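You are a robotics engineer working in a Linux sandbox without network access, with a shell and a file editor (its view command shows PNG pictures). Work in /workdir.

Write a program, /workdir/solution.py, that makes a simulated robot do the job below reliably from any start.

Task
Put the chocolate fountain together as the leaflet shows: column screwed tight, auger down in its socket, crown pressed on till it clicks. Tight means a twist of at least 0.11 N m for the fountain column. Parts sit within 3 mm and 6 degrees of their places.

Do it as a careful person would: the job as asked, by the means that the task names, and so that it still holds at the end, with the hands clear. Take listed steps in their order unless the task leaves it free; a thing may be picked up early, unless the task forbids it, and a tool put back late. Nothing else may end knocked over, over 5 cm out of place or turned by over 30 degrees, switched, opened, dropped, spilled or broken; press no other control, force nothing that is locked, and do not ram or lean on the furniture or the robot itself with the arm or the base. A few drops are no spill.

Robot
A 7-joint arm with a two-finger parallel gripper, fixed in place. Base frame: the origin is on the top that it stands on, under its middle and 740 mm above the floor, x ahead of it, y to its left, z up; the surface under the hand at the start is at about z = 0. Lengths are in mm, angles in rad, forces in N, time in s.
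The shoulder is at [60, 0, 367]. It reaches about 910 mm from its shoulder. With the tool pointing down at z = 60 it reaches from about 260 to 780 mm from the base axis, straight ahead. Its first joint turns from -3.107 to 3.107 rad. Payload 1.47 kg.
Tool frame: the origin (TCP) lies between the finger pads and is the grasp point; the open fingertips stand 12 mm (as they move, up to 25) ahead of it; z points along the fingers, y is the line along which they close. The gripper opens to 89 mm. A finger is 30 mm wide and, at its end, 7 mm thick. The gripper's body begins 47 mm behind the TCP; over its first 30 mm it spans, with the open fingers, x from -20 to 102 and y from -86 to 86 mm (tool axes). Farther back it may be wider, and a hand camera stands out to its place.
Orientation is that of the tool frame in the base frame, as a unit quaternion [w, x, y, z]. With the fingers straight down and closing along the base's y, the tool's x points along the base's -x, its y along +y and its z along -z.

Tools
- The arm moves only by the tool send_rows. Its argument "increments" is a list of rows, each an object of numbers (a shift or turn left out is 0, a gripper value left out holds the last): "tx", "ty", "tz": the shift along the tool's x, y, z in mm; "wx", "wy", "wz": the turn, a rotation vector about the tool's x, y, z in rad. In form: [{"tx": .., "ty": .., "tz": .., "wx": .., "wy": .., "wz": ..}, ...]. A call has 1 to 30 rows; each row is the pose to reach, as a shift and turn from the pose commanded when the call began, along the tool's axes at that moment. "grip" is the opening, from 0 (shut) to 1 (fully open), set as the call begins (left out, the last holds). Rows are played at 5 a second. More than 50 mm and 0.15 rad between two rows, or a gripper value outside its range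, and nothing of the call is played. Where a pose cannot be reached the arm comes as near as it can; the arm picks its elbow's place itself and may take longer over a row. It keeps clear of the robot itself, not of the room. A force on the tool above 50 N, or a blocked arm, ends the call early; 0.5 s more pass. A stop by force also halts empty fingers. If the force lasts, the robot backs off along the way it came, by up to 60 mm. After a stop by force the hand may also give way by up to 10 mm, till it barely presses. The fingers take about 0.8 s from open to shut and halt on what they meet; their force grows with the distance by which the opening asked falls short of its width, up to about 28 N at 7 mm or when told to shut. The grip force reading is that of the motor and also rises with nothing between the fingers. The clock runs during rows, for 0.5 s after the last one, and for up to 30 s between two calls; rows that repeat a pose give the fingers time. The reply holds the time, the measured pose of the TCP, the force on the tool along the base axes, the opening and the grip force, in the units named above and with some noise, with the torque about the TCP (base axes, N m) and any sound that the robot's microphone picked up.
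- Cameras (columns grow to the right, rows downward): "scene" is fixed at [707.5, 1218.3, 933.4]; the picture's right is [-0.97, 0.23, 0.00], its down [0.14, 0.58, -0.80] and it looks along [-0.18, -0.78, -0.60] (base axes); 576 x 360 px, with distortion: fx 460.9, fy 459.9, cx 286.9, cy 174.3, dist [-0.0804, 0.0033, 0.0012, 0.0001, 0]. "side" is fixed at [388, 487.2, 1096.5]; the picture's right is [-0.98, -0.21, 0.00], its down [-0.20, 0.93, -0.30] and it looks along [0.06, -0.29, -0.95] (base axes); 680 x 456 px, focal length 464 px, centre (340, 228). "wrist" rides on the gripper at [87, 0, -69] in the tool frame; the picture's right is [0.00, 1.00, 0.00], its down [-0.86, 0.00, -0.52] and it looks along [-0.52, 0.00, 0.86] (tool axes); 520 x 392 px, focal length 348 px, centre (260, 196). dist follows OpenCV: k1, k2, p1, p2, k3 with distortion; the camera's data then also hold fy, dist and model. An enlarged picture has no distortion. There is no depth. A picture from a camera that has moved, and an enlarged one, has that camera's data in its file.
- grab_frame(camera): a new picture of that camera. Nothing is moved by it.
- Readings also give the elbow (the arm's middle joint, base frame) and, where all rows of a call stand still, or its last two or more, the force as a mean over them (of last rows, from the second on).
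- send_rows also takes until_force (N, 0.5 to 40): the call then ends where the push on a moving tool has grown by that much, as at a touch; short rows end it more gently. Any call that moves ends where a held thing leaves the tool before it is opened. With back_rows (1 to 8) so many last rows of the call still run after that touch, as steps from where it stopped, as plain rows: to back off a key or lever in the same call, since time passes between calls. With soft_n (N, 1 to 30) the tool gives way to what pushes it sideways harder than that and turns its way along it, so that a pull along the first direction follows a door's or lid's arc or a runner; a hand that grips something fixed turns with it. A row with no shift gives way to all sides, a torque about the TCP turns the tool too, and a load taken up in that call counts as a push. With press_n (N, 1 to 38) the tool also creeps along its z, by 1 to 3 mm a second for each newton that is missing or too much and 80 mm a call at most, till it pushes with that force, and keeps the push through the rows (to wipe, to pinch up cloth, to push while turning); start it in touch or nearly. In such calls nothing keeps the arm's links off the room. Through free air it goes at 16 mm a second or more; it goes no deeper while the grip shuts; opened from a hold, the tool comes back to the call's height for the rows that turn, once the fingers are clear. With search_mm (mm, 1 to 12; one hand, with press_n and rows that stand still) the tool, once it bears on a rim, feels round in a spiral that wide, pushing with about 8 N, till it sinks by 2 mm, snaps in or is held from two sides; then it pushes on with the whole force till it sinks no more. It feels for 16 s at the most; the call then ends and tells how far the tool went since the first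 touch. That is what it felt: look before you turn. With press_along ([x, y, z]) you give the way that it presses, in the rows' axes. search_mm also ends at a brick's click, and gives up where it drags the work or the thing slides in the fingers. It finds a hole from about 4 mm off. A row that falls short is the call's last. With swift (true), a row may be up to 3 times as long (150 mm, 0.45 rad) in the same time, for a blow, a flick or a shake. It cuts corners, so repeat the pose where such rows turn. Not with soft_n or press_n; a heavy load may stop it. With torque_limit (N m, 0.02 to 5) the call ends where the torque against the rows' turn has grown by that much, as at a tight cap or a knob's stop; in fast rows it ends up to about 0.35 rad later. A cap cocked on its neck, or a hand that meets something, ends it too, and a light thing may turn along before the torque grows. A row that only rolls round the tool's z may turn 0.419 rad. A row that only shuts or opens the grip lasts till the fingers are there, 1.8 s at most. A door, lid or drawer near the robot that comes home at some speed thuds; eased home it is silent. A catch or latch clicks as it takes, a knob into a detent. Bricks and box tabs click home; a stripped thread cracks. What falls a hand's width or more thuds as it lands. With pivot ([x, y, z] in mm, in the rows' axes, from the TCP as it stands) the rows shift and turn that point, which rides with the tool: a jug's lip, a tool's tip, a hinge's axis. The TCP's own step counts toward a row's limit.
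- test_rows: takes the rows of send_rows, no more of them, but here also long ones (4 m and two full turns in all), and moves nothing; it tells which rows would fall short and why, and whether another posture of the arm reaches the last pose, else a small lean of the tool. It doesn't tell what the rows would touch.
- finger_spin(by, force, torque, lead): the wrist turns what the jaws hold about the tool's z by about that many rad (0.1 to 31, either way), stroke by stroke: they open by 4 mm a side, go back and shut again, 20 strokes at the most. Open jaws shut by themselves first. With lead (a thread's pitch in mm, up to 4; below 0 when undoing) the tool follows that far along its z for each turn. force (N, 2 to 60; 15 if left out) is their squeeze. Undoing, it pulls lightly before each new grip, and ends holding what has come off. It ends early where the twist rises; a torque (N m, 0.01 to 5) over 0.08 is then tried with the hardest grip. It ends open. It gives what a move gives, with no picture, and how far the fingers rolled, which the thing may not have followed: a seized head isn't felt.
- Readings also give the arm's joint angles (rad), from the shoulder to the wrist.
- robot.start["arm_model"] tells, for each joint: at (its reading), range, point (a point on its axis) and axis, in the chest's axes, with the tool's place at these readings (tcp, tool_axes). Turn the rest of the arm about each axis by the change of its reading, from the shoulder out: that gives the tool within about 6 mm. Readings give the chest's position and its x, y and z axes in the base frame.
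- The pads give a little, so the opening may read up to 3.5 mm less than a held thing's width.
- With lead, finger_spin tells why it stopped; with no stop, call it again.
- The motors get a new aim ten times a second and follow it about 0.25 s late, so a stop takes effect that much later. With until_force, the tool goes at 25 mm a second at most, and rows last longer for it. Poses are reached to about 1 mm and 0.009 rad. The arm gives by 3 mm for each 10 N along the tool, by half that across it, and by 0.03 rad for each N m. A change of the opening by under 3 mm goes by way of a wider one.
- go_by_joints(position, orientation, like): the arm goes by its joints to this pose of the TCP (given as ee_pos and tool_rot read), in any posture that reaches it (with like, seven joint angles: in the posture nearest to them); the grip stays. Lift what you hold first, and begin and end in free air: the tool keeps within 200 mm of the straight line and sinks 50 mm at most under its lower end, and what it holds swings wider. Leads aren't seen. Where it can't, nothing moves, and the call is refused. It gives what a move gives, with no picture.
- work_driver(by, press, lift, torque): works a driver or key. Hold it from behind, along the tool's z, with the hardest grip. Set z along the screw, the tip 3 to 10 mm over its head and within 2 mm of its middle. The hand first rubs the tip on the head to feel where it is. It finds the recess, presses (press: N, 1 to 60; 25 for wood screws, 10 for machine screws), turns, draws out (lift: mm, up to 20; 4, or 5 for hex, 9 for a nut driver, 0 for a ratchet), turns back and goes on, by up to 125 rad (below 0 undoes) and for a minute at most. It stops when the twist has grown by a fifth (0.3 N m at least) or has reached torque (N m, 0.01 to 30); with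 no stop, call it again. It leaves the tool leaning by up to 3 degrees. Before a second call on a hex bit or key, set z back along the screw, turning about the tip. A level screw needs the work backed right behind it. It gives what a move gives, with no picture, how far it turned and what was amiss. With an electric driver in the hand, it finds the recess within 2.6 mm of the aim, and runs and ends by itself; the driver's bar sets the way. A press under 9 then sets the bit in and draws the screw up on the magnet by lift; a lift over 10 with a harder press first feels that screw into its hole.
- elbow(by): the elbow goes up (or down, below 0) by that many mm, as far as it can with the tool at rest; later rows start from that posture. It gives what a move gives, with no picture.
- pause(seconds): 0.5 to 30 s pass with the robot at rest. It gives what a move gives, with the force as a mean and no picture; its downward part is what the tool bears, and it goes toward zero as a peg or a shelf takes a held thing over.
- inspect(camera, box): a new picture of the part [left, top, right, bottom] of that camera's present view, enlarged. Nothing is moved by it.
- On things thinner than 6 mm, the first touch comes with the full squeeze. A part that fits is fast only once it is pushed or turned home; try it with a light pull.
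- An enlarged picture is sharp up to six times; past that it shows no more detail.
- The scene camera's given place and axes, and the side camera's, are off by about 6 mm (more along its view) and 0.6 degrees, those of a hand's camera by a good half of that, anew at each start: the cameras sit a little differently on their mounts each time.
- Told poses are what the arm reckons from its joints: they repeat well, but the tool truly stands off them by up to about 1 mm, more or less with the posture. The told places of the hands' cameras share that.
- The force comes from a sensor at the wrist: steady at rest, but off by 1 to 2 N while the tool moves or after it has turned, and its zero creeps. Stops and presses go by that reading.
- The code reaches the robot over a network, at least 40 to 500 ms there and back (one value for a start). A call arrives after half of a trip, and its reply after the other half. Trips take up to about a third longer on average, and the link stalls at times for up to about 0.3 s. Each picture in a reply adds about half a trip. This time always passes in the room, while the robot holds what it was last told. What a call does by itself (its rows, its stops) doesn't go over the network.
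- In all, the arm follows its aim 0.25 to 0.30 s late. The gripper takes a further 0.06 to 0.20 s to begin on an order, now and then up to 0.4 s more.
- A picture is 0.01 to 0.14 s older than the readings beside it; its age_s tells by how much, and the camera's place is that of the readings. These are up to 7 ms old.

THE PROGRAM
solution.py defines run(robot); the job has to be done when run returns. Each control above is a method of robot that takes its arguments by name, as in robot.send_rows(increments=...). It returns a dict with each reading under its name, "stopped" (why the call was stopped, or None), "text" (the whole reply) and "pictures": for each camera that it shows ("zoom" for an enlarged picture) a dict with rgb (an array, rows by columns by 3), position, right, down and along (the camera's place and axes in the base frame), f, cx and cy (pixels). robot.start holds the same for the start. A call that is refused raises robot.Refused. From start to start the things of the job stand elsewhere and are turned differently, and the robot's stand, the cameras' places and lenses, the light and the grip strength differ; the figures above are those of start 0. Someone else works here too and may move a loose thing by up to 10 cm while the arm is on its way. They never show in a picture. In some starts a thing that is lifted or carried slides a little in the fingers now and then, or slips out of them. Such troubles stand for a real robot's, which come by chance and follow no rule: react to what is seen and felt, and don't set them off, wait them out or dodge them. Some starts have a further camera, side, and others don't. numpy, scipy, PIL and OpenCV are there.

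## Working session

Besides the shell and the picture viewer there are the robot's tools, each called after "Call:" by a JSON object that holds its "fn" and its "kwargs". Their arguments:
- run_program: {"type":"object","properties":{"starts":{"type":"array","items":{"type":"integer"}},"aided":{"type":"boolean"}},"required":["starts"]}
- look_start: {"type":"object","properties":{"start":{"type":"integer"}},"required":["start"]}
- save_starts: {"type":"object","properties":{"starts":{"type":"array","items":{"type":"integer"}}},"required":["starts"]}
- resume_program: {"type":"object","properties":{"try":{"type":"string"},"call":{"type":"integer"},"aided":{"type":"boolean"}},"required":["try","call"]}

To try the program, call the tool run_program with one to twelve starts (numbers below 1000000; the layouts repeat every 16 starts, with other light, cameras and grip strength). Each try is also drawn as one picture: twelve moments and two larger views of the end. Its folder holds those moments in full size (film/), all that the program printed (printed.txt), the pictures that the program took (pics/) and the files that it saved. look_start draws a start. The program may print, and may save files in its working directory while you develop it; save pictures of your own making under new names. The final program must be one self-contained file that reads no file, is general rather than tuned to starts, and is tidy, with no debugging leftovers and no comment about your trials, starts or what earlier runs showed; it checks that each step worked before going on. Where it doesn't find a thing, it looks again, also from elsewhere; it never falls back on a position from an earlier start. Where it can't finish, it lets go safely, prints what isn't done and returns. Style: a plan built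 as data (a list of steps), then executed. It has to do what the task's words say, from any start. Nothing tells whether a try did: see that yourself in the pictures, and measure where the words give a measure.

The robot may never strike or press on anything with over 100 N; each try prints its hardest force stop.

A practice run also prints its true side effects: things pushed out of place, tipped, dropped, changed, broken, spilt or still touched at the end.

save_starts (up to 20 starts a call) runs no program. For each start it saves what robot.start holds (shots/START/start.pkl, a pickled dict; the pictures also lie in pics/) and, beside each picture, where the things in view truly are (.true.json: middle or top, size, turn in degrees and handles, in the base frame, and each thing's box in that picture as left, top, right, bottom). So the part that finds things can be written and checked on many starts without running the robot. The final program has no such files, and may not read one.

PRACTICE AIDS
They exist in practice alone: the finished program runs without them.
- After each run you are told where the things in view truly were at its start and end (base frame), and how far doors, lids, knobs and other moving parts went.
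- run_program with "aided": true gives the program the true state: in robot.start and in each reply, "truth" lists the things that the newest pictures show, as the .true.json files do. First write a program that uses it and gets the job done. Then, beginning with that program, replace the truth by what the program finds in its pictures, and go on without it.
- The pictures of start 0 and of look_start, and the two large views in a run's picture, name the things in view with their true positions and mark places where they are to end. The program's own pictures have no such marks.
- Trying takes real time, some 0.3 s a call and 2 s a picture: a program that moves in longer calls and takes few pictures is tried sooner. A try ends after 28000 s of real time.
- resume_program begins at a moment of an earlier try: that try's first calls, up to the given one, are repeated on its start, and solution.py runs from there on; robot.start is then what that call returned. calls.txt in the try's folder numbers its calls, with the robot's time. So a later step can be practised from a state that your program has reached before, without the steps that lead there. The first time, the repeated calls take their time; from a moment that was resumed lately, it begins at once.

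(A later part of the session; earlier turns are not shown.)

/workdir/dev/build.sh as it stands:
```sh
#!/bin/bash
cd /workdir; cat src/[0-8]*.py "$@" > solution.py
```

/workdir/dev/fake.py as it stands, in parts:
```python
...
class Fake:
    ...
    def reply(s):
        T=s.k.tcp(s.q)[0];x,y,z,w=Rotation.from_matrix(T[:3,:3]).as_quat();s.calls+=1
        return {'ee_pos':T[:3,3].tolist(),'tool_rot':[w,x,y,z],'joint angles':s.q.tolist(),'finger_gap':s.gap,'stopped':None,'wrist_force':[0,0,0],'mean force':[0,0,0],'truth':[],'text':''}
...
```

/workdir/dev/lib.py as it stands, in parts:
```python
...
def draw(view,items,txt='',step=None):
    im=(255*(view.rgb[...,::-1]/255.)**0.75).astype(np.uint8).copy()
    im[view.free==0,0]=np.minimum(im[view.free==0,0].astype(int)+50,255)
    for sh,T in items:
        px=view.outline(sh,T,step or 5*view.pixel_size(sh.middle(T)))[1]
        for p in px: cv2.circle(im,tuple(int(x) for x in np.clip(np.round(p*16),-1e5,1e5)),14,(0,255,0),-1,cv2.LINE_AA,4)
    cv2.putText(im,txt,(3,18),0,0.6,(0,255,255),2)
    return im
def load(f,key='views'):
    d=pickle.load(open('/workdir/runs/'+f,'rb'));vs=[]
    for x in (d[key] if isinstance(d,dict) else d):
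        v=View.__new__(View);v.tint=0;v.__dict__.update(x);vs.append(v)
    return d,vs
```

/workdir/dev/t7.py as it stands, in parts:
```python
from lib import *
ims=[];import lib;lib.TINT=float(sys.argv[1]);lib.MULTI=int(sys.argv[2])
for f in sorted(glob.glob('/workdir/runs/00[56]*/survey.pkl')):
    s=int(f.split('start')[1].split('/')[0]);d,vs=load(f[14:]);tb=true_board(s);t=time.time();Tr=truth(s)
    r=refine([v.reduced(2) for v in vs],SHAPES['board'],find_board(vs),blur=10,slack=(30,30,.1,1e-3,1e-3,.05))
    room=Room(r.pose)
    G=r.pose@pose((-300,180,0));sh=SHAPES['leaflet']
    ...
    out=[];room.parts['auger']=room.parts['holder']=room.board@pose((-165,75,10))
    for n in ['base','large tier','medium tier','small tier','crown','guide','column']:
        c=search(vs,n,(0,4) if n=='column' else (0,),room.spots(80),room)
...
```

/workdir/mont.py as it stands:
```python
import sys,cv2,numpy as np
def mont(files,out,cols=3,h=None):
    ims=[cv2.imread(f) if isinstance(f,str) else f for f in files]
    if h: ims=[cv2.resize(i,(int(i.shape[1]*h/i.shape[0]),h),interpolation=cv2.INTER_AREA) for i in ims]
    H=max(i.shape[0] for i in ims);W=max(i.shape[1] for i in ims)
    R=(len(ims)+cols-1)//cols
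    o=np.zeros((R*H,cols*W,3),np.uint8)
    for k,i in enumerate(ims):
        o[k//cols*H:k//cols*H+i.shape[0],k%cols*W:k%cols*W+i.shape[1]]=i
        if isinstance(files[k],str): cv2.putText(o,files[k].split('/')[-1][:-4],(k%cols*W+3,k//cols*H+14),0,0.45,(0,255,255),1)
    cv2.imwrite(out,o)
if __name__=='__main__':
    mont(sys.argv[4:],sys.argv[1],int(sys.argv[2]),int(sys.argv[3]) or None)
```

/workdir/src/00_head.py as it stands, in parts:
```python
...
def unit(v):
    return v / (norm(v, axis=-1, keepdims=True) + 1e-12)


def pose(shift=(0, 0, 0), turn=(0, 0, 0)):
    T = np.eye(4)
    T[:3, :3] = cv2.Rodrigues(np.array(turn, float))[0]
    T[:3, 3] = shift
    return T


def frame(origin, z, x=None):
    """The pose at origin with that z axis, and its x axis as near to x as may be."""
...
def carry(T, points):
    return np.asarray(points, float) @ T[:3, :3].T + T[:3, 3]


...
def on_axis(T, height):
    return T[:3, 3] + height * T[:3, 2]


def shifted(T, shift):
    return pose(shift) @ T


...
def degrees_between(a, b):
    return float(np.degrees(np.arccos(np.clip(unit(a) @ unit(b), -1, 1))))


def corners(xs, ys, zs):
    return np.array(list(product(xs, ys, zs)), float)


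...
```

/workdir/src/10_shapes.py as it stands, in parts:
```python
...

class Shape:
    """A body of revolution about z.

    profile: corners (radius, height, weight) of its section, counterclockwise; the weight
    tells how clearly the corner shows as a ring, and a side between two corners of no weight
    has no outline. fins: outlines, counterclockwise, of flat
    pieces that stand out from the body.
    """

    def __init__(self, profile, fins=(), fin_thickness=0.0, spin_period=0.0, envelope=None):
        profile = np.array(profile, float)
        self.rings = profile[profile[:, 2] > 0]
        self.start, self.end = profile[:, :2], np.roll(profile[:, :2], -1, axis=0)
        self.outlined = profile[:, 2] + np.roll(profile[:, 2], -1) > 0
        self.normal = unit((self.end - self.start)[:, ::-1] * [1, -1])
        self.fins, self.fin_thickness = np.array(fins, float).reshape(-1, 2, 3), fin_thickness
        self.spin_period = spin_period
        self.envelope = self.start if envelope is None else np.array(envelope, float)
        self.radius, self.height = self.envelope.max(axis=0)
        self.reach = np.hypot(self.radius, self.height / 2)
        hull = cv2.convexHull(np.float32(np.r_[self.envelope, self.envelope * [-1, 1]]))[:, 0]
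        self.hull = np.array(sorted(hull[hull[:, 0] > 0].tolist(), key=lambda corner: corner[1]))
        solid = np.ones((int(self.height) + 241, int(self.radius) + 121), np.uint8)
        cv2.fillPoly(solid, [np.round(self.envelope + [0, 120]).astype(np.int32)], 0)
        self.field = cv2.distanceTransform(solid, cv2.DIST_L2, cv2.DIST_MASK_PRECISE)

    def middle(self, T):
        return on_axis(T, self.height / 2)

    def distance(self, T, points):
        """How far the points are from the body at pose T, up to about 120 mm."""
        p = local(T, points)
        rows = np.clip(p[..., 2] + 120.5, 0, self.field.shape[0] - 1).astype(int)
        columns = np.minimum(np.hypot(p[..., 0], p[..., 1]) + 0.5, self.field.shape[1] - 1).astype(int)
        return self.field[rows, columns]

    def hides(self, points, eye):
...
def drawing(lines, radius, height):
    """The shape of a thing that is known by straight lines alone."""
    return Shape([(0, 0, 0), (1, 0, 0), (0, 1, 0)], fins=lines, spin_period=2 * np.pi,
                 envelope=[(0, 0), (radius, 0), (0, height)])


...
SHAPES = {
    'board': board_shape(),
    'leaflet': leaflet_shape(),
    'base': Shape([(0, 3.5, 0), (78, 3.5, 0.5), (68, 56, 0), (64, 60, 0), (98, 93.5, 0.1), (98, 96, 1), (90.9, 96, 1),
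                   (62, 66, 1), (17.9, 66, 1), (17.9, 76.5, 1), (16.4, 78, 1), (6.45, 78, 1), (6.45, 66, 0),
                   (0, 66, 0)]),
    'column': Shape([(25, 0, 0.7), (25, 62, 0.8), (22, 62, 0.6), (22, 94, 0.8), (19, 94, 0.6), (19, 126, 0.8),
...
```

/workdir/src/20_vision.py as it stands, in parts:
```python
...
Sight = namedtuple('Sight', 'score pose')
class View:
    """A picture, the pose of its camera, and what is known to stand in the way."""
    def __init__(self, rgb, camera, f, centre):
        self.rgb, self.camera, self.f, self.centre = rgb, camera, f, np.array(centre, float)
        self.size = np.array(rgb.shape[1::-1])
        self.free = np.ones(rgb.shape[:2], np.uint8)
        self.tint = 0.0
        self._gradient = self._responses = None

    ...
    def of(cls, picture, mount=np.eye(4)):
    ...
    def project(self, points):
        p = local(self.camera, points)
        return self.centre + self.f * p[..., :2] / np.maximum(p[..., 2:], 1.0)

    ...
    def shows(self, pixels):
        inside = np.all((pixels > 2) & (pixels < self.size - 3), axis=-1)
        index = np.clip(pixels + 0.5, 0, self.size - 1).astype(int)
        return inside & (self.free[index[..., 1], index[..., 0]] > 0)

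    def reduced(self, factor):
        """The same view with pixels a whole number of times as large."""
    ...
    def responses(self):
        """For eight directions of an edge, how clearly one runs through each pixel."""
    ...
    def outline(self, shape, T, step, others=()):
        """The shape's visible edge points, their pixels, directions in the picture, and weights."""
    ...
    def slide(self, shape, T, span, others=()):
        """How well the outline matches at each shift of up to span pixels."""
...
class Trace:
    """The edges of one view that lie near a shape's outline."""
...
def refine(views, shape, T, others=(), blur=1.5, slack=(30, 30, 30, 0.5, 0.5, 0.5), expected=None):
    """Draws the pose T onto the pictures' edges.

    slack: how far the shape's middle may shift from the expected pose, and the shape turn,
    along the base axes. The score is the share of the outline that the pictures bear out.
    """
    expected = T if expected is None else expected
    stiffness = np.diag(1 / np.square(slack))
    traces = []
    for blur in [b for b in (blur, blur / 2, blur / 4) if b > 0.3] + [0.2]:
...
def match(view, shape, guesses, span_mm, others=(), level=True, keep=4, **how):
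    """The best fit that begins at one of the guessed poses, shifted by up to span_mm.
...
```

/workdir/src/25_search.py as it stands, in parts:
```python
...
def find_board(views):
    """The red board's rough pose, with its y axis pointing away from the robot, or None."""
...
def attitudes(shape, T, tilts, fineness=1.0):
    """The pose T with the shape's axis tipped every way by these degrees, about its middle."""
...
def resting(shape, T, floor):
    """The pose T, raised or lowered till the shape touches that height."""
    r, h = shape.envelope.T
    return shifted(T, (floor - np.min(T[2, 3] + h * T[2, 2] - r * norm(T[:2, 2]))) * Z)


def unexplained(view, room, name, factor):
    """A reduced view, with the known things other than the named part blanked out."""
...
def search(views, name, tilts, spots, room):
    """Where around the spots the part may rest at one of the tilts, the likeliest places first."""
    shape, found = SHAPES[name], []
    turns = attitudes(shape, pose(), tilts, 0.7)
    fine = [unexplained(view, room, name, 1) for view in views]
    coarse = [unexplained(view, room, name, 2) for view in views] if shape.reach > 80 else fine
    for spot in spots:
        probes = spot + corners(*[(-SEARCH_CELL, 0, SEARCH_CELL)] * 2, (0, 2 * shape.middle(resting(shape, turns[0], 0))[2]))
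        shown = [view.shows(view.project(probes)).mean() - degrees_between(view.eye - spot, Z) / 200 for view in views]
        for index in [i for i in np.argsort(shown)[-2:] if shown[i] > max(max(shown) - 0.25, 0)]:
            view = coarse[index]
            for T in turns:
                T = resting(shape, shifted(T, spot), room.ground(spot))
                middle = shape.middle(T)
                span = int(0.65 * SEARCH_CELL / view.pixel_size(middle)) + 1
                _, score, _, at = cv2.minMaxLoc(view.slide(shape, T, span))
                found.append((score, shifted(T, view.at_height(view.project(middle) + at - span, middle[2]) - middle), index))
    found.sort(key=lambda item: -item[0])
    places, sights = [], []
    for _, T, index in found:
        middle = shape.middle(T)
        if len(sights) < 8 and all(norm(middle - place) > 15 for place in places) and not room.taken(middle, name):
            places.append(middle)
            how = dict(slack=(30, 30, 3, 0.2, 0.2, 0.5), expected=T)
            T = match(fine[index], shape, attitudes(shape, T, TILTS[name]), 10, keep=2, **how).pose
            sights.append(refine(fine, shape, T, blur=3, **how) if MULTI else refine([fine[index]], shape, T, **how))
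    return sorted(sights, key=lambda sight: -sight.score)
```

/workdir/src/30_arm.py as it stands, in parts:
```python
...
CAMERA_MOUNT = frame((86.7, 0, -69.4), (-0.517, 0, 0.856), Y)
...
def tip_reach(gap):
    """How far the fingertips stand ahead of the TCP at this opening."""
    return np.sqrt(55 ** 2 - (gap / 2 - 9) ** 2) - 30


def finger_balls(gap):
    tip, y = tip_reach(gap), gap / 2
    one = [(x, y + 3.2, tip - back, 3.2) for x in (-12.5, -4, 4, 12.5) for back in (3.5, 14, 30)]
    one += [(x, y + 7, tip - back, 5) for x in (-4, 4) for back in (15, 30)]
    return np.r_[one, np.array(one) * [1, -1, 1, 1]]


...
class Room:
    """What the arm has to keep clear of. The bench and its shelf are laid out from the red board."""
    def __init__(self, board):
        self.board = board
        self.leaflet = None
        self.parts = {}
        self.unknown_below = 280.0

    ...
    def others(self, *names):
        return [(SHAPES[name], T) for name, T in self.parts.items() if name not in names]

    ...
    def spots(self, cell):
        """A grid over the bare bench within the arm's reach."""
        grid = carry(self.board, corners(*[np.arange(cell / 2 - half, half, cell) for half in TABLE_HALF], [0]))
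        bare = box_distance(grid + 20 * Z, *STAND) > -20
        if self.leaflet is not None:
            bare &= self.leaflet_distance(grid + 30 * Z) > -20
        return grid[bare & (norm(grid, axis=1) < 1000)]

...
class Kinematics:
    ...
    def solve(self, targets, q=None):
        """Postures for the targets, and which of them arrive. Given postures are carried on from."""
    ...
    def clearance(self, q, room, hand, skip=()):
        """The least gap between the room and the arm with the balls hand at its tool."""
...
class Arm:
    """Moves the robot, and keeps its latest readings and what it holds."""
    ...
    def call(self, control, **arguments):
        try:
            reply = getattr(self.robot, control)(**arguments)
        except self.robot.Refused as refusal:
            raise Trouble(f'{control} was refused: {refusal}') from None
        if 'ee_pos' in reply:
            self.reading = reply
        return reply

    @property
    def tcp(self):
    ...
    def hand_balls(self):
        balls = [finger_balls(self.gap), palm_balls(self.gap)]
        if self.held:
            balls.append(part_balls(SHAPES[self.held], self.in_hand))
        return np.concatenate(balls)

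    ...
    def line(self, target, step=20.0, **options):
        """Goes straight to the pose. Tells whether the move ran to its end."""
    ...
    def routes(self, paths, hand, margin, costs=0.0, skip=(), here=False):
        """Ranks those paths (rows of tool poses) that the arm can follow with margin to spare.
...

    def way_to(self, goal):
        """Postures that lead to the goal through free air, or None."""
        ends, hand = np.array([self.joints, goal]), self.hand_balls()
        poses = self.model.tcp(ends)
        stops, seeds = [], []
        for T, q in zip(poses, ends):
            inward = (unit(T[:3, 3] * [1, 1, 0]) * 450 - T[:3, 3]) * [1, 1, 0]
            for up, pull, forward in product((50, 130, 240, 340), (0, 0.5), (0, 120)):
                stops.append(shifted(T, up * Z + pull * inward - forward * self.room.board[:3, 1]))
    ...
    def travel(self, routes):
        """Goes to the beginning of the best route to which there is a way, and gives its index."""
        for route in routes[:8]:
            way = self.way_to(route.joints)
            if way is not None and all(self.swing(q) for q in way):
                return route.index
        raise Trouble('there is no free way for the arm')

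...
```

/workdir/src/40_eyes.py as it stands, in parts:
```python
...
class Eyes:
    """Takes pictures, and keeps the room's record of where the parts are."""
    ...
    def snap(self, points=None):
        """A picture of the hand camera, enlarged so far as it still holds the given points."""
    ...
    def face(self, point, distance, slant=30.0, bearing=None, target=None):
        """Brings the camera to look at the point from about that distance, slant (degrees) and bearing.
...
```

```bash
cd /workdir && python3 - <<'E'
s=open('/workdir/src/10_shapes.py').read()
a=s.index("class Shape");b=s.index("    def middle(")
s=s[:a]+'''class Shape:
    """One or more bodies of revolution about z.

    profiles: corners (radius, height, weight) of each section, counterclockwise. The weight tells
    how clearly the corner shows as a ring; a side between two corners of no weight has no outline.
    fins: outlines, counterclockwise, of flat pieces that stand out from the body.
    envelope: a section that holds the fins too.
    """

    def __init__(self, *profiles, fins=(), fin_thickness=0.0, spin_period=0.0, envelope=None):
        self.profiles = [np.array(profile, float) for profile in profiles]
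        first, second = (np.concatenate([np.roll(p, -ahead, axis=0) for p in self.profiles]) for ahead in (0, 1))
        self.rings, self.outlined = first[first[:, 2] > 0], first[:, 2] + second[:, 2] > 0
        self.start, self.end = first[:, :2], second[:, :2]
        self.normal = unit((self.end - self.start)[:, ::-1] * [1, -1])
        self.fins, self.fin_thickness = np.array(fins, float).reshape(-1, 2, 3), fin_thickness
        self.spin_period = spin_period
        sections = [p[:, :2] for p in self.profiles] if envelope is None else [np.array(envelope, float)]
        outer = np.concatenate(sections)
        hull = cv2.convexHull(np.float32(np.r_[outer, outer * [-1, 1]]))[:, 0]
        self.hull = np.array(sorted(hull[hull[:, 0] >= 0].tolist(), key=lambda corner: corner[1]))
        self.radius, self.height = outer.max(axis=0)
        self.reach = np.hypot(self.radius, self.height / 2)
        air = np.ones((int(self.height) + 241, int(self.radius) + 121), np.uint8)
        for section in sections:
            cv2.fillPoly(air, [np.round(section + [0, 120]).astype(np.int32)], 0)
        self.field = cv2.distanceTransform(air, cv2.DIST_L2, cv2.DIST_MASK_PRECISE)

'''+s[b:]
s=s.replace("(6.45, 66, 0),\n                   (0, 66, 0)])","(6.45, 60, 0),\n                   (0, 60, 0)])")
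s=s.rstrip()+'''

SEATS = {'base': 0, 'column': 66, 'auger': 60, 'large tier': 108.3, 'medium tier': 144.2, 'small tier': 179.2,
         'crown': 219, 'guide': 242}


def assembled(names):
    """The shape of the base with these parts in their seats."""
    return Shape(*[SHAPES[name].profiles[0] + (0, SEATS[name], 0) for name in names])


'''
open('/workdir/src/10_shapes.py','w').write(s)

s=open('/workdir/src/25_search.py').read()
s=s.replace("shape.envelope.T","shape.hull.T")
open('/workdir/src/25_search.py','w').write(s)

s=open('/workdir/src/30_arm.py').read()
s=s.replace("""        self.parts = {}
""","""        self.shapes, self.parts, self.built = dict(SHAPES), {}, ['base']
""")
s=s.replace("[(SHAPES[name], T) for name, T in self.parts.items() if name not in names]","""[(self.shapes[name], T) for name, T in self.parts.items() if name not in names]

    def seat(self, name):
        return self.parts['base'] @ pose(SEATS[name] * Z)

    def build(self, name):
        \"\"\"Counts the part as one with the base from now on.\"\"\"
        self.parts.pop(name, None)
        self.built.append(name)
        self.shapes['base'] = assembled(self.built)""")
s=s.replace("""        if 'ee_pos' in reply:
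            self.reading = reply
""","""        if 'ee_pos' in reply:
            self.reading = reply
        if reply.get('heard'):
            self.sounds.append(str(reply['heard']))
""")
s=s.replace('''    def way_to(self, goal):''','''    def back_out(self):
        """If the arm is close to something, goes straight to where it has more room."""
        hand, tcp = self.hand_balls(), self.tcp
        now = self.model.clearance(self.joints, self.room, hand)[0]
        if now > 15:
            return
        front = -self.room.board[:3, 1]
        ways = unit(np.array([Z, -tcp[:3, 2], front, front + 0.4 * Z, Z - unit(tcp[:3, 3] * [1, 1, 0])]))
        q, open_way, gaps = np.tile(self.joints, (len(ways), 1)), np.ones(len(ways), bool), now
        best = now + 3, None
        for far in np.arange(15, 200, 15):
            targets = np.array([shifted(tcp, far * way) for way in ways])
            q, ok = self.model.solve(targets, q)
            before, gaps = gaps, self.model.clearance(q, self.room, hand)
            open_way &= ok & (gaps > np.maximum(now, before) - 1.5)
            worth = np.where(open_way, np.minimum(gaps, 35) - 0.03 * far, -np.inf)
            if worth.max() > best[0]:
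                best = worth.max(), targets[worth.argmax()]
        if best[1] is not None:
            self.line(best[1], step=10)

    def way_to(self, goal):''')
s=s.replace('''        for route in routes[:8]:''','''        self.back_out()
        for route in routes[:8]:''')
open('/workdir/src/30_arm.py','w').write(s)

s=open('/workdir/src/20_vision.py').read()
s=s.rstrip()+'''


def calibrate(views, tools, fits, shape, mount):
    """The camera's mount and the shape's pose that agree with its fits in all the views.

    Also gives by how many mm the worst view is still off.
    """
    edges = []
    for view, T in zip(views, fits):
        trace = Trace(view, shape, T, 0.5)
        edges.append((trace, *trace.misses(carry(T, trace.points), 0.2)[:2]))

    def misses(x):
        camera, T = mount @ pose(x[:3], x[3:6]), fits[0] @ pose(x[6:9], (*x[9:], 0))
        for tool, (trace, miss, weight) in zip(tools, edges):
            trace.view.camera = tool @ camera
            moved = ((trace.view.project(carry(T, trace.points)) - trace.pixels) * trace.normals).sum(1)
            yield (moved - miss) * trace.scale * np.sqrt(weight / weight.sum())

    x = least_squares(lambda x: np.concatenate([*misses(x), x[:3] / 30, x[3:6] / 0.05]), np.zeros(11),
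                      x_scale=[1] * 3 + [0.004] * 3 + [1] * 3 + [0.01] * 2).x
    return mount @ pose(x[:3], x[3:6]), fits[0] @ pose(x[6:9], (*x[9:], 0)), max(map(norm, misses(x)))


'''
open('/workdir/src/20_vision.py','w').write(s)
E
cat > dev/x_survey.py <<'E'
def run(robot):
    import pickle,time
    arm=Arm(robot);eyes=Eyes(arm);t=time.time()
    room=arm.room=Room(find_board([View.of(p) for k,p in robot.start['pictures'].items() if k=='scene']))
    views=[];tools=[]
    for x,y in [(-280,-130),(-280,110),(0,200),(280,150),(280,-130),(0,-170)]:
        try: eyes.face(carry(arm.room.board,(x,y,0)),480,slant=0)
        except Trouble as e: print(x,y,e);continue
        views.append(eyes.snap());tools.append(arm.tcp)
    room.board=refine([v.reduced(2) for v in views],SHAPES['board'],find_board(views),blur=10,slack=(30,30,.1,1e-3,1e-3,.05)).pose
    G=room.board@pose((-300,180,0));sh=SHAPES['leaflet']
    pts=carry(G,sh.fins.reshape(-1,3))
    v=max(views,key=lambda v:v.shows(v.project(pts)).sum())
    room.leaflet=match(v,sh,[G@pose(turn=np.radians(a)*Z) for a in np.arange(-6,6.1,1)],70,slack=(30,30,.1,1e-3,1e-3,.05),blur=3).pose
    global TINT,MULTI
    TINT=1;MULTI=0
    T=room.parts['base']=search(views,'base',(0,),room.spots(80),room)[0].pose
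    room.unknown_below=212
    sh=SHAPES['base'];b0=np.arctan2(T[1,3],T[0,3]);cv=[];ct=[];fits=[];sc=[]
    for d,sl,b in [(380,32,0),(220,32,2.0),(220,58,2.6),(220,4,0),(220,32,-2),(240,58,-1.2)]:
        eyes.face(on_axis(T,75),d,sl,b0+b)
        v=eyes.snap(carry(T,corners((-105,105),(-105,105),(60,100))))
        s=match(v,sh,attitudes(sh,T,(0,5)),20);sc.append((round(s.score,2),int(norm(v.eye-on_axis(T,75))),int(degrees_between(arm.tcp[:3,2],-Z))))
        cv.append(v);ct.append(arm.tcp);fits.append(s.pose);v._gradient=None
    pickle.dump(dict(board=arm.room.board,views=[v.__dict__|{'_gradient':None,'_responses':None} for v in views],tools=tools,cv=[v.__dict__ for v in cv],ct=ct,fits=fits),open('survey.pkl','wb'))
    m,T,off=calibrate(cv,ct,fits,sh,CAMERA_MOUNT)
    print(str(sc).replace('np.float64',''),(m[:3,3]-CAMERA_MOUNT[:3,3]).round(1),sh.middle(T).round(1),round(degrees_between(T[:3,2],Z),1),round(off,2))
E
dev/build.sh dev/x_survey.py
```

```text
(no output)
```

Call:
{"fn": "run_program", "kwargs": {"starts": [24,34,35,38,39,23,44,29], "aided": true}}

```text
start 24: the program ran to its end; ended at 75 s after 40 calls; force stops 0; side effects: none; picture: runs/020_start24/film.png
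truly, at the start (base frame, mm): fountain base middle [497.0, -203.0, 58.0], turned -86.0 degrees; fountain auger middle [665.0, -330.0, 110.0], turned 180.0 degrees; large fountain tier middle [860.0, -167.0, 25.0], turned -23.0 degrees; medium fountain tier middle [161.0, -328.0, 26.0], turned 151.0 degrees; small fountain tier middle [302.0, -90.0, 20.0], turned -99.0 degrees; auger guide middle [327.0, -237.0, 26.0], turned 39.0 degrees; fountain column middle [478.0, -378.0, 93.0], turned -120.0 degrees; fountain crown middle [651.0, -228.0, 25.0], turned 126.0 degrees
truly, at the end (base frame, mm): fountain base middle [497.0, -203.0, 58.0], turned -86.0 degrees; fountain auger middle [665.0, -330.0, 110.0], turned 180.0 degrees; large fountain tier middle [860.0, -167.0, 25.0], turned -23.0 degrees; medium fountain tier middle [161.0, -328.0, 26.0], turned 151.0 degrees; small fountain tier middle [302.0, -90.0, 20.0], turned -99.0 degrees; auger guide middle [327.0, -237.0, 26.0], turned 39.0 degrees; fountain column middle [478.0, -378.0, 93.0], turned -120.0 degrees; fountain crown middle [651.0, -228.0, 25.0], turned 126.0 degrees; red work board middle [500.0, -255.0, 20.0], turned 180.0 degrees; chocolate fountain leaflet middle [799.0, -522.0, 133.0], turned -180.0 degrees
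[((0.59), 379, 5), ((0.71), 286, 5), ((0.65), 286, 5), ((0.62), 286, 22), ((0.62), 286, 5), ((0.61), 311, 5)] [-1.1  2.1 -4. ] [ 497.  -203.3   57.8] 0.0 0.49

start 34: the program ran to its end; ended at 58 s after 39 calls; force stops 0; side effects: none; picture: runs/020_start34/film.png
truly, at the start (base frame, mm): fountain base middle [516.0, -120.0, 58.0], turned -45.0 degrees; fountain auger middle [470.0, 67.0, 110.0], turned -45.0 degrees; large fountain tier middle [317.0, 136.0, 28.0], turned -148.0 degrees; medium fountain tier middle [842.0, -270.0, 25.0], turned 139.0 degrees; small fountain tier middle [670.0, -226.0, 24.0], turned 15.0 degrees; auger guide middle [834.0, -122.0, 16.0], turned 85.0 degrees; fountain column middle [468.0, -443.0, 23.0], turned -46.0 degrees; fountain crown middle [226.0, -4.0, 23.0], turned 110.0 degrees
truly, at the end (base frame, mm): fountain base middle [516.0, -120.0, 58.0], turned -45.0 degrees; fountain auger middle [470.0, 67.0, 110.0], turned -45.0 degrees; large fountain tier middle [317.0, 136.0, 28.0], turned -148.0 degrees; medium fountain tier middle [842.0, -270.0, 25.0], turned 139.0 degrees; small fountain tier middle [670.0, -226.0, 24.0], turned 15.0 degrees; auger guide middle [834.0, -122.0, 16.0], turned 85.0 degrees; fountain column middle [468.0, -443.0, 23.0], turned -46.0 degrees; fountain crown middle [226.0, -4.0, 23.0], turned 110.0 degrees; red work board middle [534.0, -103.0, 20.0], turned -45.0 degrees
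[((0.69), 379, 5), ((0.75), 285, 5), ((0.64), 373, 31), ((0.75), 285, 22), ((0.81), 285, 5), ((0.67), 408, 31)] [-0.5 -2.4  0.3] [ 515.7 -119.7   58.1] 0.1 0.5

start 35: the program ran to its end; ended at 56 s after 39 calls; force stops 0; side effects: none; picture: runs/020_start35/film.png
truly, at the start (base frame, mm): fountain base middle [450.0, -230.0, 58.0], turned 180.0 degrees; fountain auger middle [615.0, -330.0, 110.0], turned 180.0 degrees; large fountain tier middle [765.0, -296.0, 28.0], turned 43.0 degrees; medium fountain tier middle [67.0, -314.0, 22.0], turned -54.0 degrees; small fountain tier middle [244.0, -338.0, 24.0], turned 126.0 degrees; auger guide middle [367.0, -51.0, 16.0], turned -150.0 degrees; fountain column middle [379.0, -538.0, 22.0], turned 174.0 degrees; fountain crown middle [624.0, -137.0, 25.0], turned -160.0 degrees; red work board middle [450.0, -255.0, 20.0], turned 180.0 degrees
truly, at the end (base frame, mm): fountain base middle [450.0, -230.0, 58.0], turned 180.0 degrees; fountain auger middle [615.0, -330.0, 110.0], turned 180.0 degrees; large fountain tier middle [765.0, -296.0, 28.0], turned 43.0 degrees; medium fountain tier middle [67.0, -314.0, 22.0], turned -54.0 degrees; small fountain tier middle [244.0, -338.0, 24.0], turned 126.0 degrees; auger guide middle [367.0, -51.0, 16.0], turned -150.0 degrees; fountain column middle [379.0, -538.0, 22.0], turned 174.0 degrees; fountain crown middle [624.0, -137.0, 25.0], turned -160.0 degrees; red work board middle [450.0, -255.0, 20.0], turned 180.0 degrees; chocolate fountain leaflet middle [739.0, -535.0, 133.0], turned 180.0 degrees
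[((0.71), 379, 5), ((0.83), 285, 5), ((0.71), 373, 31), ((0.75), 286, 22), ((0.73), 286, 5), ((0.76), 312, 5)] [-1.5 -2.   0.5] [ 449.7 -230.    57.3] 0.1 0.4

start 38: the program ran to its end; ended at 54 s after 42 calls; force stops 0; side effects: none; picture: runs/020_start38/film.png
truly, at the start (base frame, mm): fountain base middle [456.0, 163.0, 58.0], turned 135.0 degrees; fountain auger middle [692.0, 236.0, 110.0], turned -133.0 degrees; large fountain tier middle [666.0, 477.0, 26.0], turned -93.0 degrees; medium fountain tier middle [532.0, -86.0, 21.0], turned -82.0 degrees; small fountain tier middle [617.0, 50.0, 23.0], turned -20.0 degrees; auger guide middle [341.0, 28.0, 26.0], turned 150.0 degrees; fountain column middle [181.0, 207.0, 22.0], turned -132.0 degrees; fountain crown middle [511.0, 405.0, 15.0], turned 100.0 degrees
truly, at the end (base frame, mm): fountain base middle [456.0, 163.0, 58.0], turned 135.0 degrees; fountain auger middle [692.0, 236.0, 110.0], turned -133.0 degrees; large fountain tier middle [666.0, 477.0, 26.0], turned -93.0 degrees; medium fountain tier middle [532.0, -86.0, 21.0], turned -82.0 degrees; small fountain tier middle [617.0, 50.0, 23.0], turned -20.0 degrees; auger guide middle [341.0, 28.0, 26.0], turned 150.0 degrees; fountain column middle [181.0, 207.0, 22.0], turned -132.0 degrees; fountain crown middle [511.0, 405.0, 15.0], turned 100.0 degrees; red work board middle [525.0, 167.0, 20.0], turned -133.0 degrees
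[((0.63), 380, 5), ((0.71), 286, 5), ((0.63), 374, 31), ((0.67), 285, 22), ((0.69), 285, 5), ((0.65), 312, 5)] [-1.9  2.5 -5.3] [455.5 162.5  58. ] 0.1 0.46

start 39: the program ran to its end; ended at 56 s after 39 calls; force stops 0; side effects: none; picture: runs/020_start39/film.png
truly, at the start (base frame, mm): fountain base middle [395.0, -284.0, 58.0], turned -180.0 degrees; fountain auger middle [560.0, -383.0, 110.0], turned -180.0 degrees; large fountain tier middle [726.0, -331.0, 28.0], turned -147.0 degrees; medium fountain tier middle [105.0, -458.0, 24.0], turned 19.0 degrees; small fountain tier middle [306.0, -59.0, 14.0], turned 66.0 degrees; auger guide middle [57.0, -298.0, 26.0], turned 13.0 degrees; fountain column middle [458.0, -597.0, 23.0], turned 175.0 degrees; fountain crown middle [484.0, -142.0, 15.0], turned 14.0 degrees
truly, at the end (base frame, mm): fountain base middle [395.0, -284.0, 58.0], turned -180.0 degrees; fountain auger middle [560.0, -383.0, 110.0], turned -180.0 degrees; large fountain tier middle [726.0, -331.0, 28.0], turned -147.0 degrees; medium fountain tier middle [105.0, -458.0, 24.0], turned 19.0 degrees; small fountain tier middle [306.0, -59.0, 14.0], turned 66.0 degrees; auger guide middle [57.0, -298.0, 26.0], turned 13.0 degrees; fountain column middle [458.0, -597.0, 23.0], turned 175.0 degrees; fountain crown middle [484.0, -142.0, 15.0], turned 14.0 degrees; red work board middle [395.0, -309.0, 20.0], turned -180.0 degrees
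[((0.63), 380, 5), ((0.76), 285, 5), ((0.63), 373, 31), ((0.65), 285, 24), ((0.65), 286, 5), ((0.66), 311, 5)] [-2.6  1.1 -1.3] [ 394.7 -282.5   59.9] 0.1 0.48

start 23: the program ran to its end; ended at 53 s after 37 calls; force stops 0; side effects: none; picture: runs/020_start23/film.png
truly, at the start (base frame, mm): fountain base middle [395.0, -284.0, 58.0], turned -180.0 degrees; fountain auger middle [560.0, -383.0, 110.0], turned -180.0 degrees; large fountain tier middle [726.0, -331.0, 28.0], turned -147.0 degrees; medium fountain tier middle [105.0, -458.0, 24.0], turned 19.0 degrees; small fountain tier middle [306.0, -59.0, 14.0], turned 66.0 degrees; auger guide middle [57.0, -298.0, 26.0], turned 13.0 degrees; fountain column middle [458.0, -597.0, 23.0], turned 175.0 degrees; fountain crown middle [484.0, -142.0, 15.0], turned 14.0 degrees; red work board middle [395.0, -309.0, 20.0], turned -180.0 degrees
truly, at the end (base frame, mm): fountain base middle [395.0, -284.0, 58.0], turned -180.0 degrees; fountain auger middle [560.0, -383.0, 110.0], turned -180.0 degrees; large fountain tier middle [726.0, -331.0, 28.0], turned -147.0 degrees; medium fountain tier middle [105.0, -458.0, 24.0], turned 19.0 degrees; small fountain tier middle [306.0, -59.0, 14.0], turned 66.0 degrees; auger guide middle [57.0, -298.0, 26.0], turned 13.0 degrees; fountain column middle [458.0, -597.0, 23.0], turned 175.0 degrees; fountain crown middle [484.0, -142.0, 15.0], turned 14.0 degrees; red work board middle [395.0, -309.0, 20.0], turned -180.0 degrees
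[((0.73), 380, 5), ((0.82), 286, 5), ((0.73), 373, 31), ((0.74), 285, 24), ((0.73), 286, 5), ((0.74), 311, 5)] [-4.4  4.6  3.4] [ 394.7 -284.3   57.3] 0.2 0.37

start 44: the program ran to its end; ended at 53 s after 39 calls; force stops 0; side effects: none; picture: runs/020_start44/film.png
truly, at the start (base frame, mm): fountain base middle [361.0, -186.0, 55.0], turned -174.0 degrees; fountain auger middle [565.0, -380.0, 110.0], turned 180.0 degrees; large fountain tier middle [717.0, -287.0, 28.0], turned -159.0 degrees; medium fountain tier middle [75.0, -379.0, 26.0], turned -144.0 degrees; small fountain tier middle [192.0, -240.0, 24.0], turned 167.0 degrees; auger guide middle [174.0, -83.0, 16.0], turned 50.0 degrees; fountain column middle [508.0, -231.0, 93.0], turned -1.0 degrees; fountain crown middle [477.0, -422.0, 25.0], turned 147.0 degrees
truly, at the end (base frame, mm): fountain base middle [361.0, -186.0, 55.0], turned -174.0 degrees; fountain auger middle [565.0, -380.0, 110.0], turned 180.0 degrees; large fountain tier middle [717.0, -287.0, 28.0], turned -159.0 degrees; medium fountain tier middle [75.0, -379.0, 26.0], turned -144.0 degrees; small fountain tier middle [192.0, -240.0, 24.0], turned 167.0 degrees; auger guide middle [174.0, -83.0, 16.0], turned 50.0 degrees; fountain column middle [508.0, -231.0, 93.0], turned -1.0 degrees; fountain crown middle [477.0, -422.0, 25.0], turned 147.0 degrees; red work board middle [400.0, -305.0, 20.0], turned 180.0 degrees; chocolate fountain leaflet middle [677.0, -576.0, 133.0], turned 180.0 degrees
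[((0.76), 379, 5), ((0.77), 285, 5), ((0.81), 373, 31), ((0.82), 286, 24), ((0.8), 285, 5), ((0.78), 311, 19)] [3.1 0.7 0.5] [ 361.  -185.7   54.7] 5.0 0.37

start 29: the program ran to its end; ended at 62 s after 40 calls; force stops 0; side effects: none; picture: runs/020_start29/film.png
truly, at the start (base frame, mm): fountain base middle [443.0, -82.0, 54.0], turned 6.0 degrees; fountain auger middle [652.0, -287.0, 110.0], turned -180.0 degrees; large fountain tier middle [777.0, -79.0, 28.0], turned 116.0 degrees; medium fountain tier middle [223.0, -344.0, 26.0], turned -74.0 degrees; small fountain tier middle [271.0, -143.0, 24.0], turned 80.0 degrees; auger guide middle [272.0, 30.0, 16.0], turned 137.0 degrees; fountain column middle [337.0, -255.0, 93.0], turned 82.0 degrees; fountain crown middle [431.0, -322.0, 25.0], turned 4.0 degrees
truly, at the end (base frame, mm): fountain base middle [443.0, -82.0, 54.0], turned 6.0 degrees; fountain auger middle [652.0, -287.0, 110.0], turned -180.0 degrees; large fountain tier middle [777.0, -79.0, 28.0], turned 116.0 degrees; medium fountain tier middle [223.0, -344.0, 26.0], turned -74.0 degrees; small fountain tier middle [271.0, -143.0, 24.0], turned 80.0 degrees; auger guide middle [272.0, 30.0, 16.0], turned 137.0 degrees; fountain column middle [337.0, -255.0, 93.0], turned 82.0 degrees; fountain crown middle [431.0, -322.0, 25.0], turned 4.0 degrees; red work board middle [487.0, -213.0, 20.0], turned -180.0 degrees
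[((0.66), 379, 5), ((0.76), 285, 5), ((0.62), 374, 31), ((0.67), 286, 24), ((0.7), 286, 5), ((0.73), 312, 19)] [-3.7  1.7  3.2] [443.7 -82.7  53. ] 6.2 0.48
```

```bash
cd /workdir && cat > dev/t6.py <<'E'
from lib import *
ims=[]
for f in sorted(glob.glob('/workdir/runs/020*/survey.pkl'))[:8]:
    d,vs=load(f[14:]);_,cv=load(f[14:],'cv')
    m,T,off=calibrate(cv,d['ct'],d['fits'],SHAPES['base'],CAMERA_MOUNT)
    im=np.mean([v.rgb for v in vs],0);v=vs[0];v.camera=m
    tip=tip_reach(89);row=[]
    for side in(-1,1):
        c=v.project(np.array([0,side*47,tip-10]));o=(c-(45,50)).astype(int);k=4
        cr=cv2.resize((255*(im[o[1]:o[1]+110,o[0]:o[0]+90,::-1]/255)**.5).astype(np.uint8),None,fx=k,fy=k,interpolation=cv2.INTER_CUBIC)
        P=np.array([(-15,44.5,tip-30),(-15,44.5,tip),(15,44.5,tip),(15,51,tip),(15,51,tip-20)])*[1,side,1]
        for a,b in zip(P,P[1:]):
            for p in v.project(np.linspace(a,b,8)): cv2.circle(cr,tuple(int(x*16) for x in (p-o+.5)*k-.5),20,(0,255,0),-1,cv2.LINE_AA,4)
        row.append(cr)
    ims.append(np.hstack(row))
cv2.imwrite('/workdir/v/a.png',np.vstack([np.hstack(ims[:2]),np.hstack(ims[3:5])]))
E
python3 dev/t6.py
```

```text
(no output)
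```

View /workdir/v/a.png

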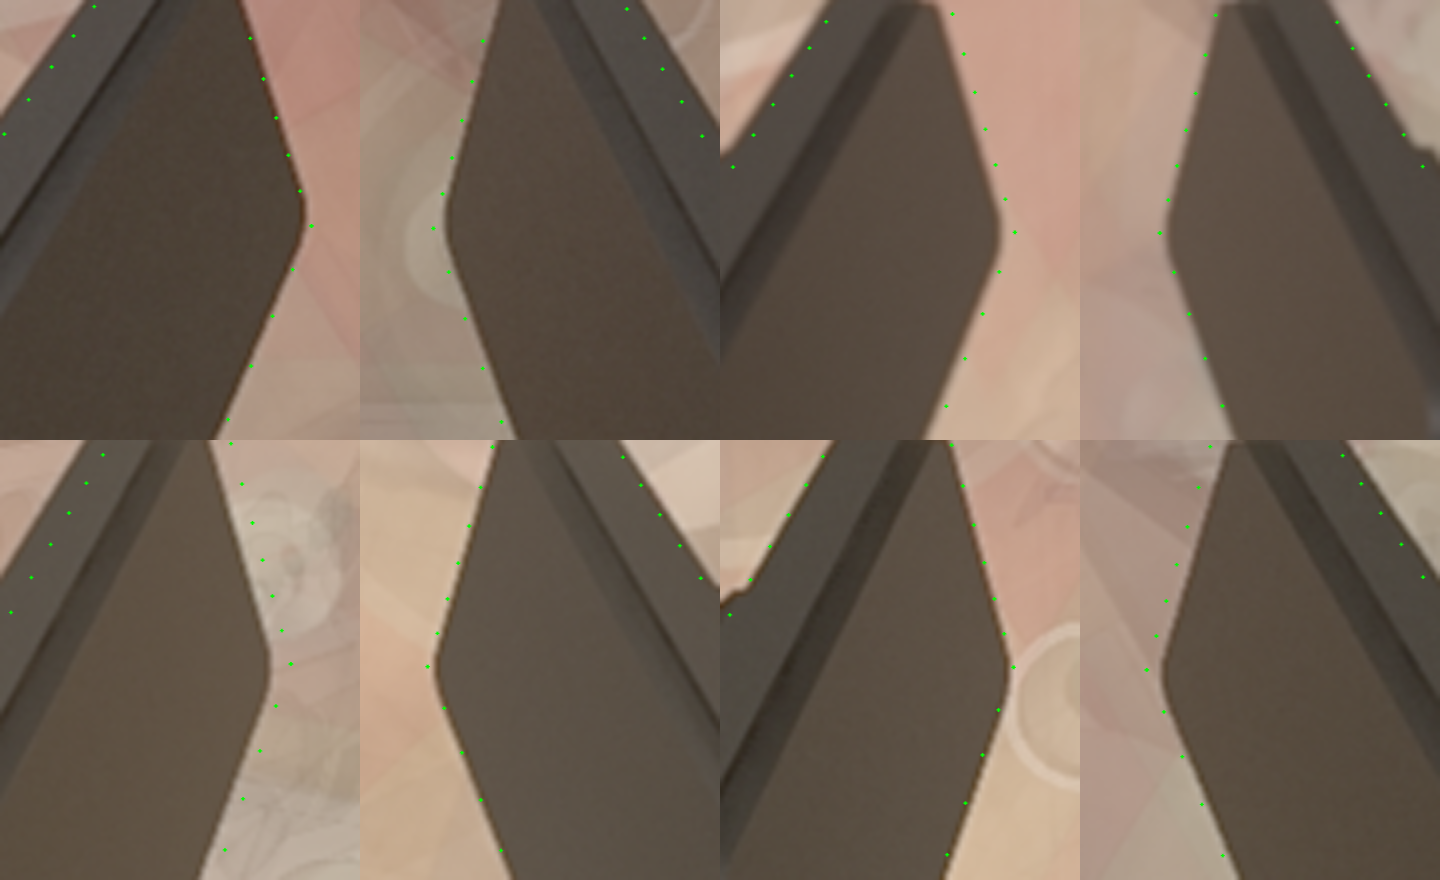

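```bash
cd /workdir && cat > dev/t6.py <<'E'
from lib import *
V=[]
for f in sorted(glob.glob('/workdir/runs/020*/survey.pkl'))[:8]:
    d,vs=load(f[14:]);_,cv=load(f[14:],'cv')
    m,T,off=calibrate(cv,d['ct'],d['fits'],SHAPES['base'],CAMERA_MOUNT)
    V.append((View(np.mean([v.rgb for v in vs],0),m,vs[0].f,vs[0].centre),f[18:25],T[2,3]))
tip=tip_reach(89)
def sh(y0,w,th,dt):
    one=np.array([[(-12,y0,tip+dt),(12,y0,tip+dt)],[(-w,y0,tip-4),(-w,y0,tip-28)],[(w,y0+th,tip-3),(w,y0+th,tip-16)],[(w-1,y0+1,tip+dt),(w-1,y0+th-1,tip+dt)]])
    return drawing(np.r_[one,one*[1,-1,1]],30,2)
for p in [(44.5,16,6.7,0),(44.9,16,6.2,0),(44.9,16,6.7,0),(44.9,15.5,6.4,0),(44.9,16,6.4,-.5),(44.9,15.5,6.7,-.5),(44.7,15.5,6.7,-.5)]:
    R=[refine([v],sh(*p),pose(),slack=(3,3,3,1e-3,1e-3,1e-3)) for v,_,_ in V];o=np.array([r.pose[:3,3] for r in R])
    print(p,np.mean([r.score for r in R]).round(3),o.mean(0),o.std(0))
for r,(v,n,z) in zip(R,V):print(n,r.pose[:3,3],round(z,1))
E
python3 dev/t6.py
```

```text
(44.5, 16, 6.7, 0) 0.645 [-0.05  0.04 -1.26] [0.44 0.44 0.87]
(44.9, 16, 6.2, 0) 0.766 [ 0.28  0.02 -0.52] [0.38 0.4  0.88]
(44.9, 16, 6.7, 0) 0.678 [-0.54  0.04 -0.57] [0.43 0.44 0.87]
(44.9, 15.5, 6.4, 0) 0.853 [ 0.2   0.02 -0.6 ] [0.39 0.4  0.88]
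(44.9, 16, 6.4, -0.5) 0.722 [ 0.02  0.02 -0.05] [0.4  0.41 0.87]
(44.9, 15.5, 6.7, -0.5) 0.855 [-0.05  0.02 -0.07] [0.38 0.4  0.87]
(44.7, 15.5, 6.7, -0.5) 0.831 [ 0.28  0.02 -0.44] [0.38 0.4  0.88]
start23 [0.68 0.28 0.67] 9.3
start24 [ 0.14 -0.33 -0.26] 9.8
start29 [ 0.24 -0.25  0.3 ] 5.3
start34 [ 0.86 -0.67 -0.81] 10.1
start35 [-0.27  0.52 -0.31] 9.3
start38 [ 0.28  0.4  -0.66] 10.0
start39 [-0.22 -0.15 -2.42] 11.9
start44 [0.53 0.39 0.  ] 6.9
```

```bash
cd /workdir && python3 - <<'E'
s=open('/workdir/src/30_arm.py').read()
s=s.replace('''def finger_balls(gap):''','''def fingers_shape(gap):
    """The edges of the fingertips that the hand camera sees against the room, in the tool frame."""
    tip, y = tip_reach(gap) - 0.5, gap / 2 + 0.4
    one = np.array([[(-12, y, tip), (12, y, tip)], [(-15.5, y, tip - 4), (-15.5, y, tip - 28)],
                    [(15.5, y + 6.7, tip - 3), (15.5, y + 6.7, tip - 15)], [(14.5, y + 1, tip), (14.5, y + 5.7, tip)]])
    return drawing(np.r_[one, one * [1, -1, 1]], 30, 2)


def finger_balls(gap):''')
open('/workdir/src/30_arm.py','w').write(s)
s=open('/workdir/src/25_search.py').read()
s=s.replace("""            sights.append(refine(fine, shape, T, blur=3, **how) if MULTI else refine([fine[index]], shape, T, **how))
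""","""            score, T = refine(fine, shape, T, blur=3, **how)
            shown = sum(view.shows(view.outline(shape, T, 5)[1]).mean() for view in fine)
            sights.append(Sight(score * min(shown, 1) ** 0.5, T))
""")
open('/workdir/src/25_search.py','w').write(s)
s=open('/workdir/dev/t7.py').read()
s=s.replace("glob.glob('/workdir/runs/00[56]*/survey.pkl')","glob.glob('/workdir/runs/0[02][056]*/survey.pkl')").replace(";lib.MULTI=int(sys.argv[2])","")
s=s.replace("    r=refine([v.red","""    m=calibrate(load(f[14:],'cv')[1],d['ct'],d['fits'],SHAPES['base'],CAMERA_MOUNT)[0] if 'cv' in d else CAMERA_MOUNT
    m=inv(refine([View(np.mean([v.rgb for v in vs],0),m,vs[0].f,vs[0].centre)],fingers_shape(89),pose(),blur=4,slack=(5,5,5,1e-4,1e-4,1e-4)).pose)@m
    for v in vs: v.camera=v.camera@inv(CAMERA_MOUNT)@m
    r=refine([v.red""")
open('/workdir/dev/t7.py','w').write(s)
E
(python3 dev/t7.py 1 > /tmp/a 2>&1 &  python3 dev/t7.py 2.5 > /tmp/b 2>&1; wait); paste <(sed 's/bas.*cro/cro/' /tmp/a) <(sed 's/bas.*cro/cro/' /tmp/b); grep -c '!!' /tmp/a /tmp/b
```

```text
7 cro 0.57/0.16 gui 0.36/0.19 [0.17] col 0.42/0.22 16.9	7 cro 0.56/0.15 gui 0.34/0.19 [0.15] col 0.39/0.21 17.4
16 cro 0.39/0.16 gui 0.42/0.16 col 0.49/0.19 9.5	16 cro 0.39/0.14 gui 0.39/0.17 col 0.50/0.19 9.5
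17 cro 0.68/0.31 gui 0.27/0.10 col 0.38/0.24 9.3	17 cro 0.67/0.18 gui 0.25/0.11 col 0.39/0.23 9.3
18 cro 0.34/0.12 gui 0.38/0.19 [0.10] col 0.33/0.14 16.5	18 cro 0.34/0.12 gui 0.32/0.16 [0.09] col 0.29/0.10 16.4
19 cro 0.61/0.18 gui 0.41/0.16 [0.27] col 0.00/0.21!! 17.3	19 cro 0.60/0.16 gui 0.35/0.15 [0.17] col 0.00/0.23!! 17.3
21 cro 0.43/0.13 gui 0.26/0.16 col 0.34/0.15 9.0	21 cro 0.42/0.12 gui 0.24/0.15 col 0.33/0.21 8.9
22 cro 0.48/0.11 gui 0.31/0.12 [0.16] col 0.42/0.17 17.0	22 cro 0.48/0.10 gui 0.31/0.11 [0.10] col 0.20/0.16 16.7
24 cro 0.38/0.17 gui 0.25/0.09 col 0.34/0.17 9.7	24 cro 0.35/0.16 gui 0.23/0.13 col 0.35/0.16 9.4
26 cro 0.58/0.17 gui 0.31/0.14 col 0.54/0.17 11.6	26 cro 0.57/0.17 gui 0.32/0.13 col 0.55/0.18 11.6
28 cro 0.55/0.15 gui 0.39/0.19 col 0.36/0.18 12.8	28 cro 0.52/0.15 gui 0.37/0.19 col 0.37/0.18 12.4
29 cro 0.38/0.13 gui 0.32/0.18 col 0.33/0.20 11.4	29 cro 0.37/0.13 gui 0.31/0.12 col 0.34/0.17 11.1
23 cro 0.53/0.14 gui 0.40/0.18 [0.13] col 0.00/0.23!! 20.7	23 cro 0.52/0.14 gui 0.40/0.16 [0.12] col 0.28/0.23 20.5
24 cro 0.40/0.11 gui 0.30/0.15 col 0.39/0.14 12.0	24 cro 0.39/0.14 gui 0.31/0.15 col 0.39/0.14 11.4
29 cro 0.49/0.13 gui 0.33/0.14 col 0.45/0.14 12.3	29 cro 0.48/0.12 gui 0.32/0.11 col 0.44/0.19 12.2
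34 cro 0.30/0.25 gui 0.48/0.18 [0.18] col 0.40/0.21 22.3	34 cro 0.30/0.17 gui 0.47/0.18 [0.17] col 0.38/0.27 22.4
35 cro 0.51/0.19 gui 0.41/0.17 [0.17] col 0.34/0.20 23.6	35 cro 0.50/0.20 gui 0.40/0.16 [0.22] col 0.31/0.20 24.0
38 cro 0.51/0.14 gui 0.30/0.16 [0.17] col 0.39/0.20 22.9	38 cro 0.51/0.12 gui 0.33/0.16 [0.16] col 0.37/0.19 21.9
39 cro 0.45/0.11 gui 0.38/0.18 [0.11] col 0.19/0.26!! 23.1	39 cro 0.44/0.12 gui 0.37/0.16 [0.11] col 0.23/0.23!! 22.6
44 cro 0.71/0.15 gui 0.36/0.19 col 0.56/0.16 12.3	44 cro 0.67/0.18 gui 0.36/0.19 col 0.57/0.15 12.4
/tmp/a:4
/tmp/b:3
```

```bash
cd /workdir && python3 - <<'E'
s=open('/workdir/dev/t7.py').read()
s=s[:s.index("    for n in ['base'")].replace("    s=int(f.split('start')[1].split('/')[0]);","    s=int(f.split('start')[1].split('/')[0])\n    if s not in (19,23,39):continue\n    ")
s+="""    tc=np.array(Tr['column']['centre']);sh=SHAPES['column'];pr=tc+corners((-80,80),(-80,80),(-20,20))
    v=max(vs,key=lambda v:v.shows(v.project(pr)).mean()-degrees_between(v.eye-tc,Z)/200)
    u=unexplained(v,room,'column',2);G=attitudes(sh,pose(tc-82.5*Z),(95,),0.7)
    sc=np.array([u.slide(sh,g,5).max() for g in G]);i=sc.argmax();print(s,len(G),np.roll(sc,3-i)[:7],refine([v],sh,G[i],blur=4).score,degrees_between(v.eye-tc,Z),norm(v.eye-tc))
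    c=search(vs,'column',(95,),room.spots(80),room)
    ims.append(np.vstack([draw(v,[(sh,x.pose) for x in c],str(s)),cv2.cvtColor(cv2.resize(np.clip(u.responses().max(0)*250,0,255).astype(np.uint8),(520,392)),8)]))
cv2.imwrite('/workdir/v/a.png',np.hstack(ims))
"""
open('/workdir/dev/t6.py','w').write(s)
E
python3 dev/t6.py 1.5
```

```text
19 54 [0.08 0.1  0.17 0.23 0.12 0.09 0.07] 0.4608959372313515 32.79317721843996 515.423464055512
23 54 [0.1  0.16 0.19 0.25 0.19 0.14 0.07] 0.32497508366240496 22.63008068290109 467.39773178593833
39 54 [0.08 0.13 0.15 0.22 0.16 0.1  0.08] 0.29955599174069003 26.31092980882144 482.6477666959283
```

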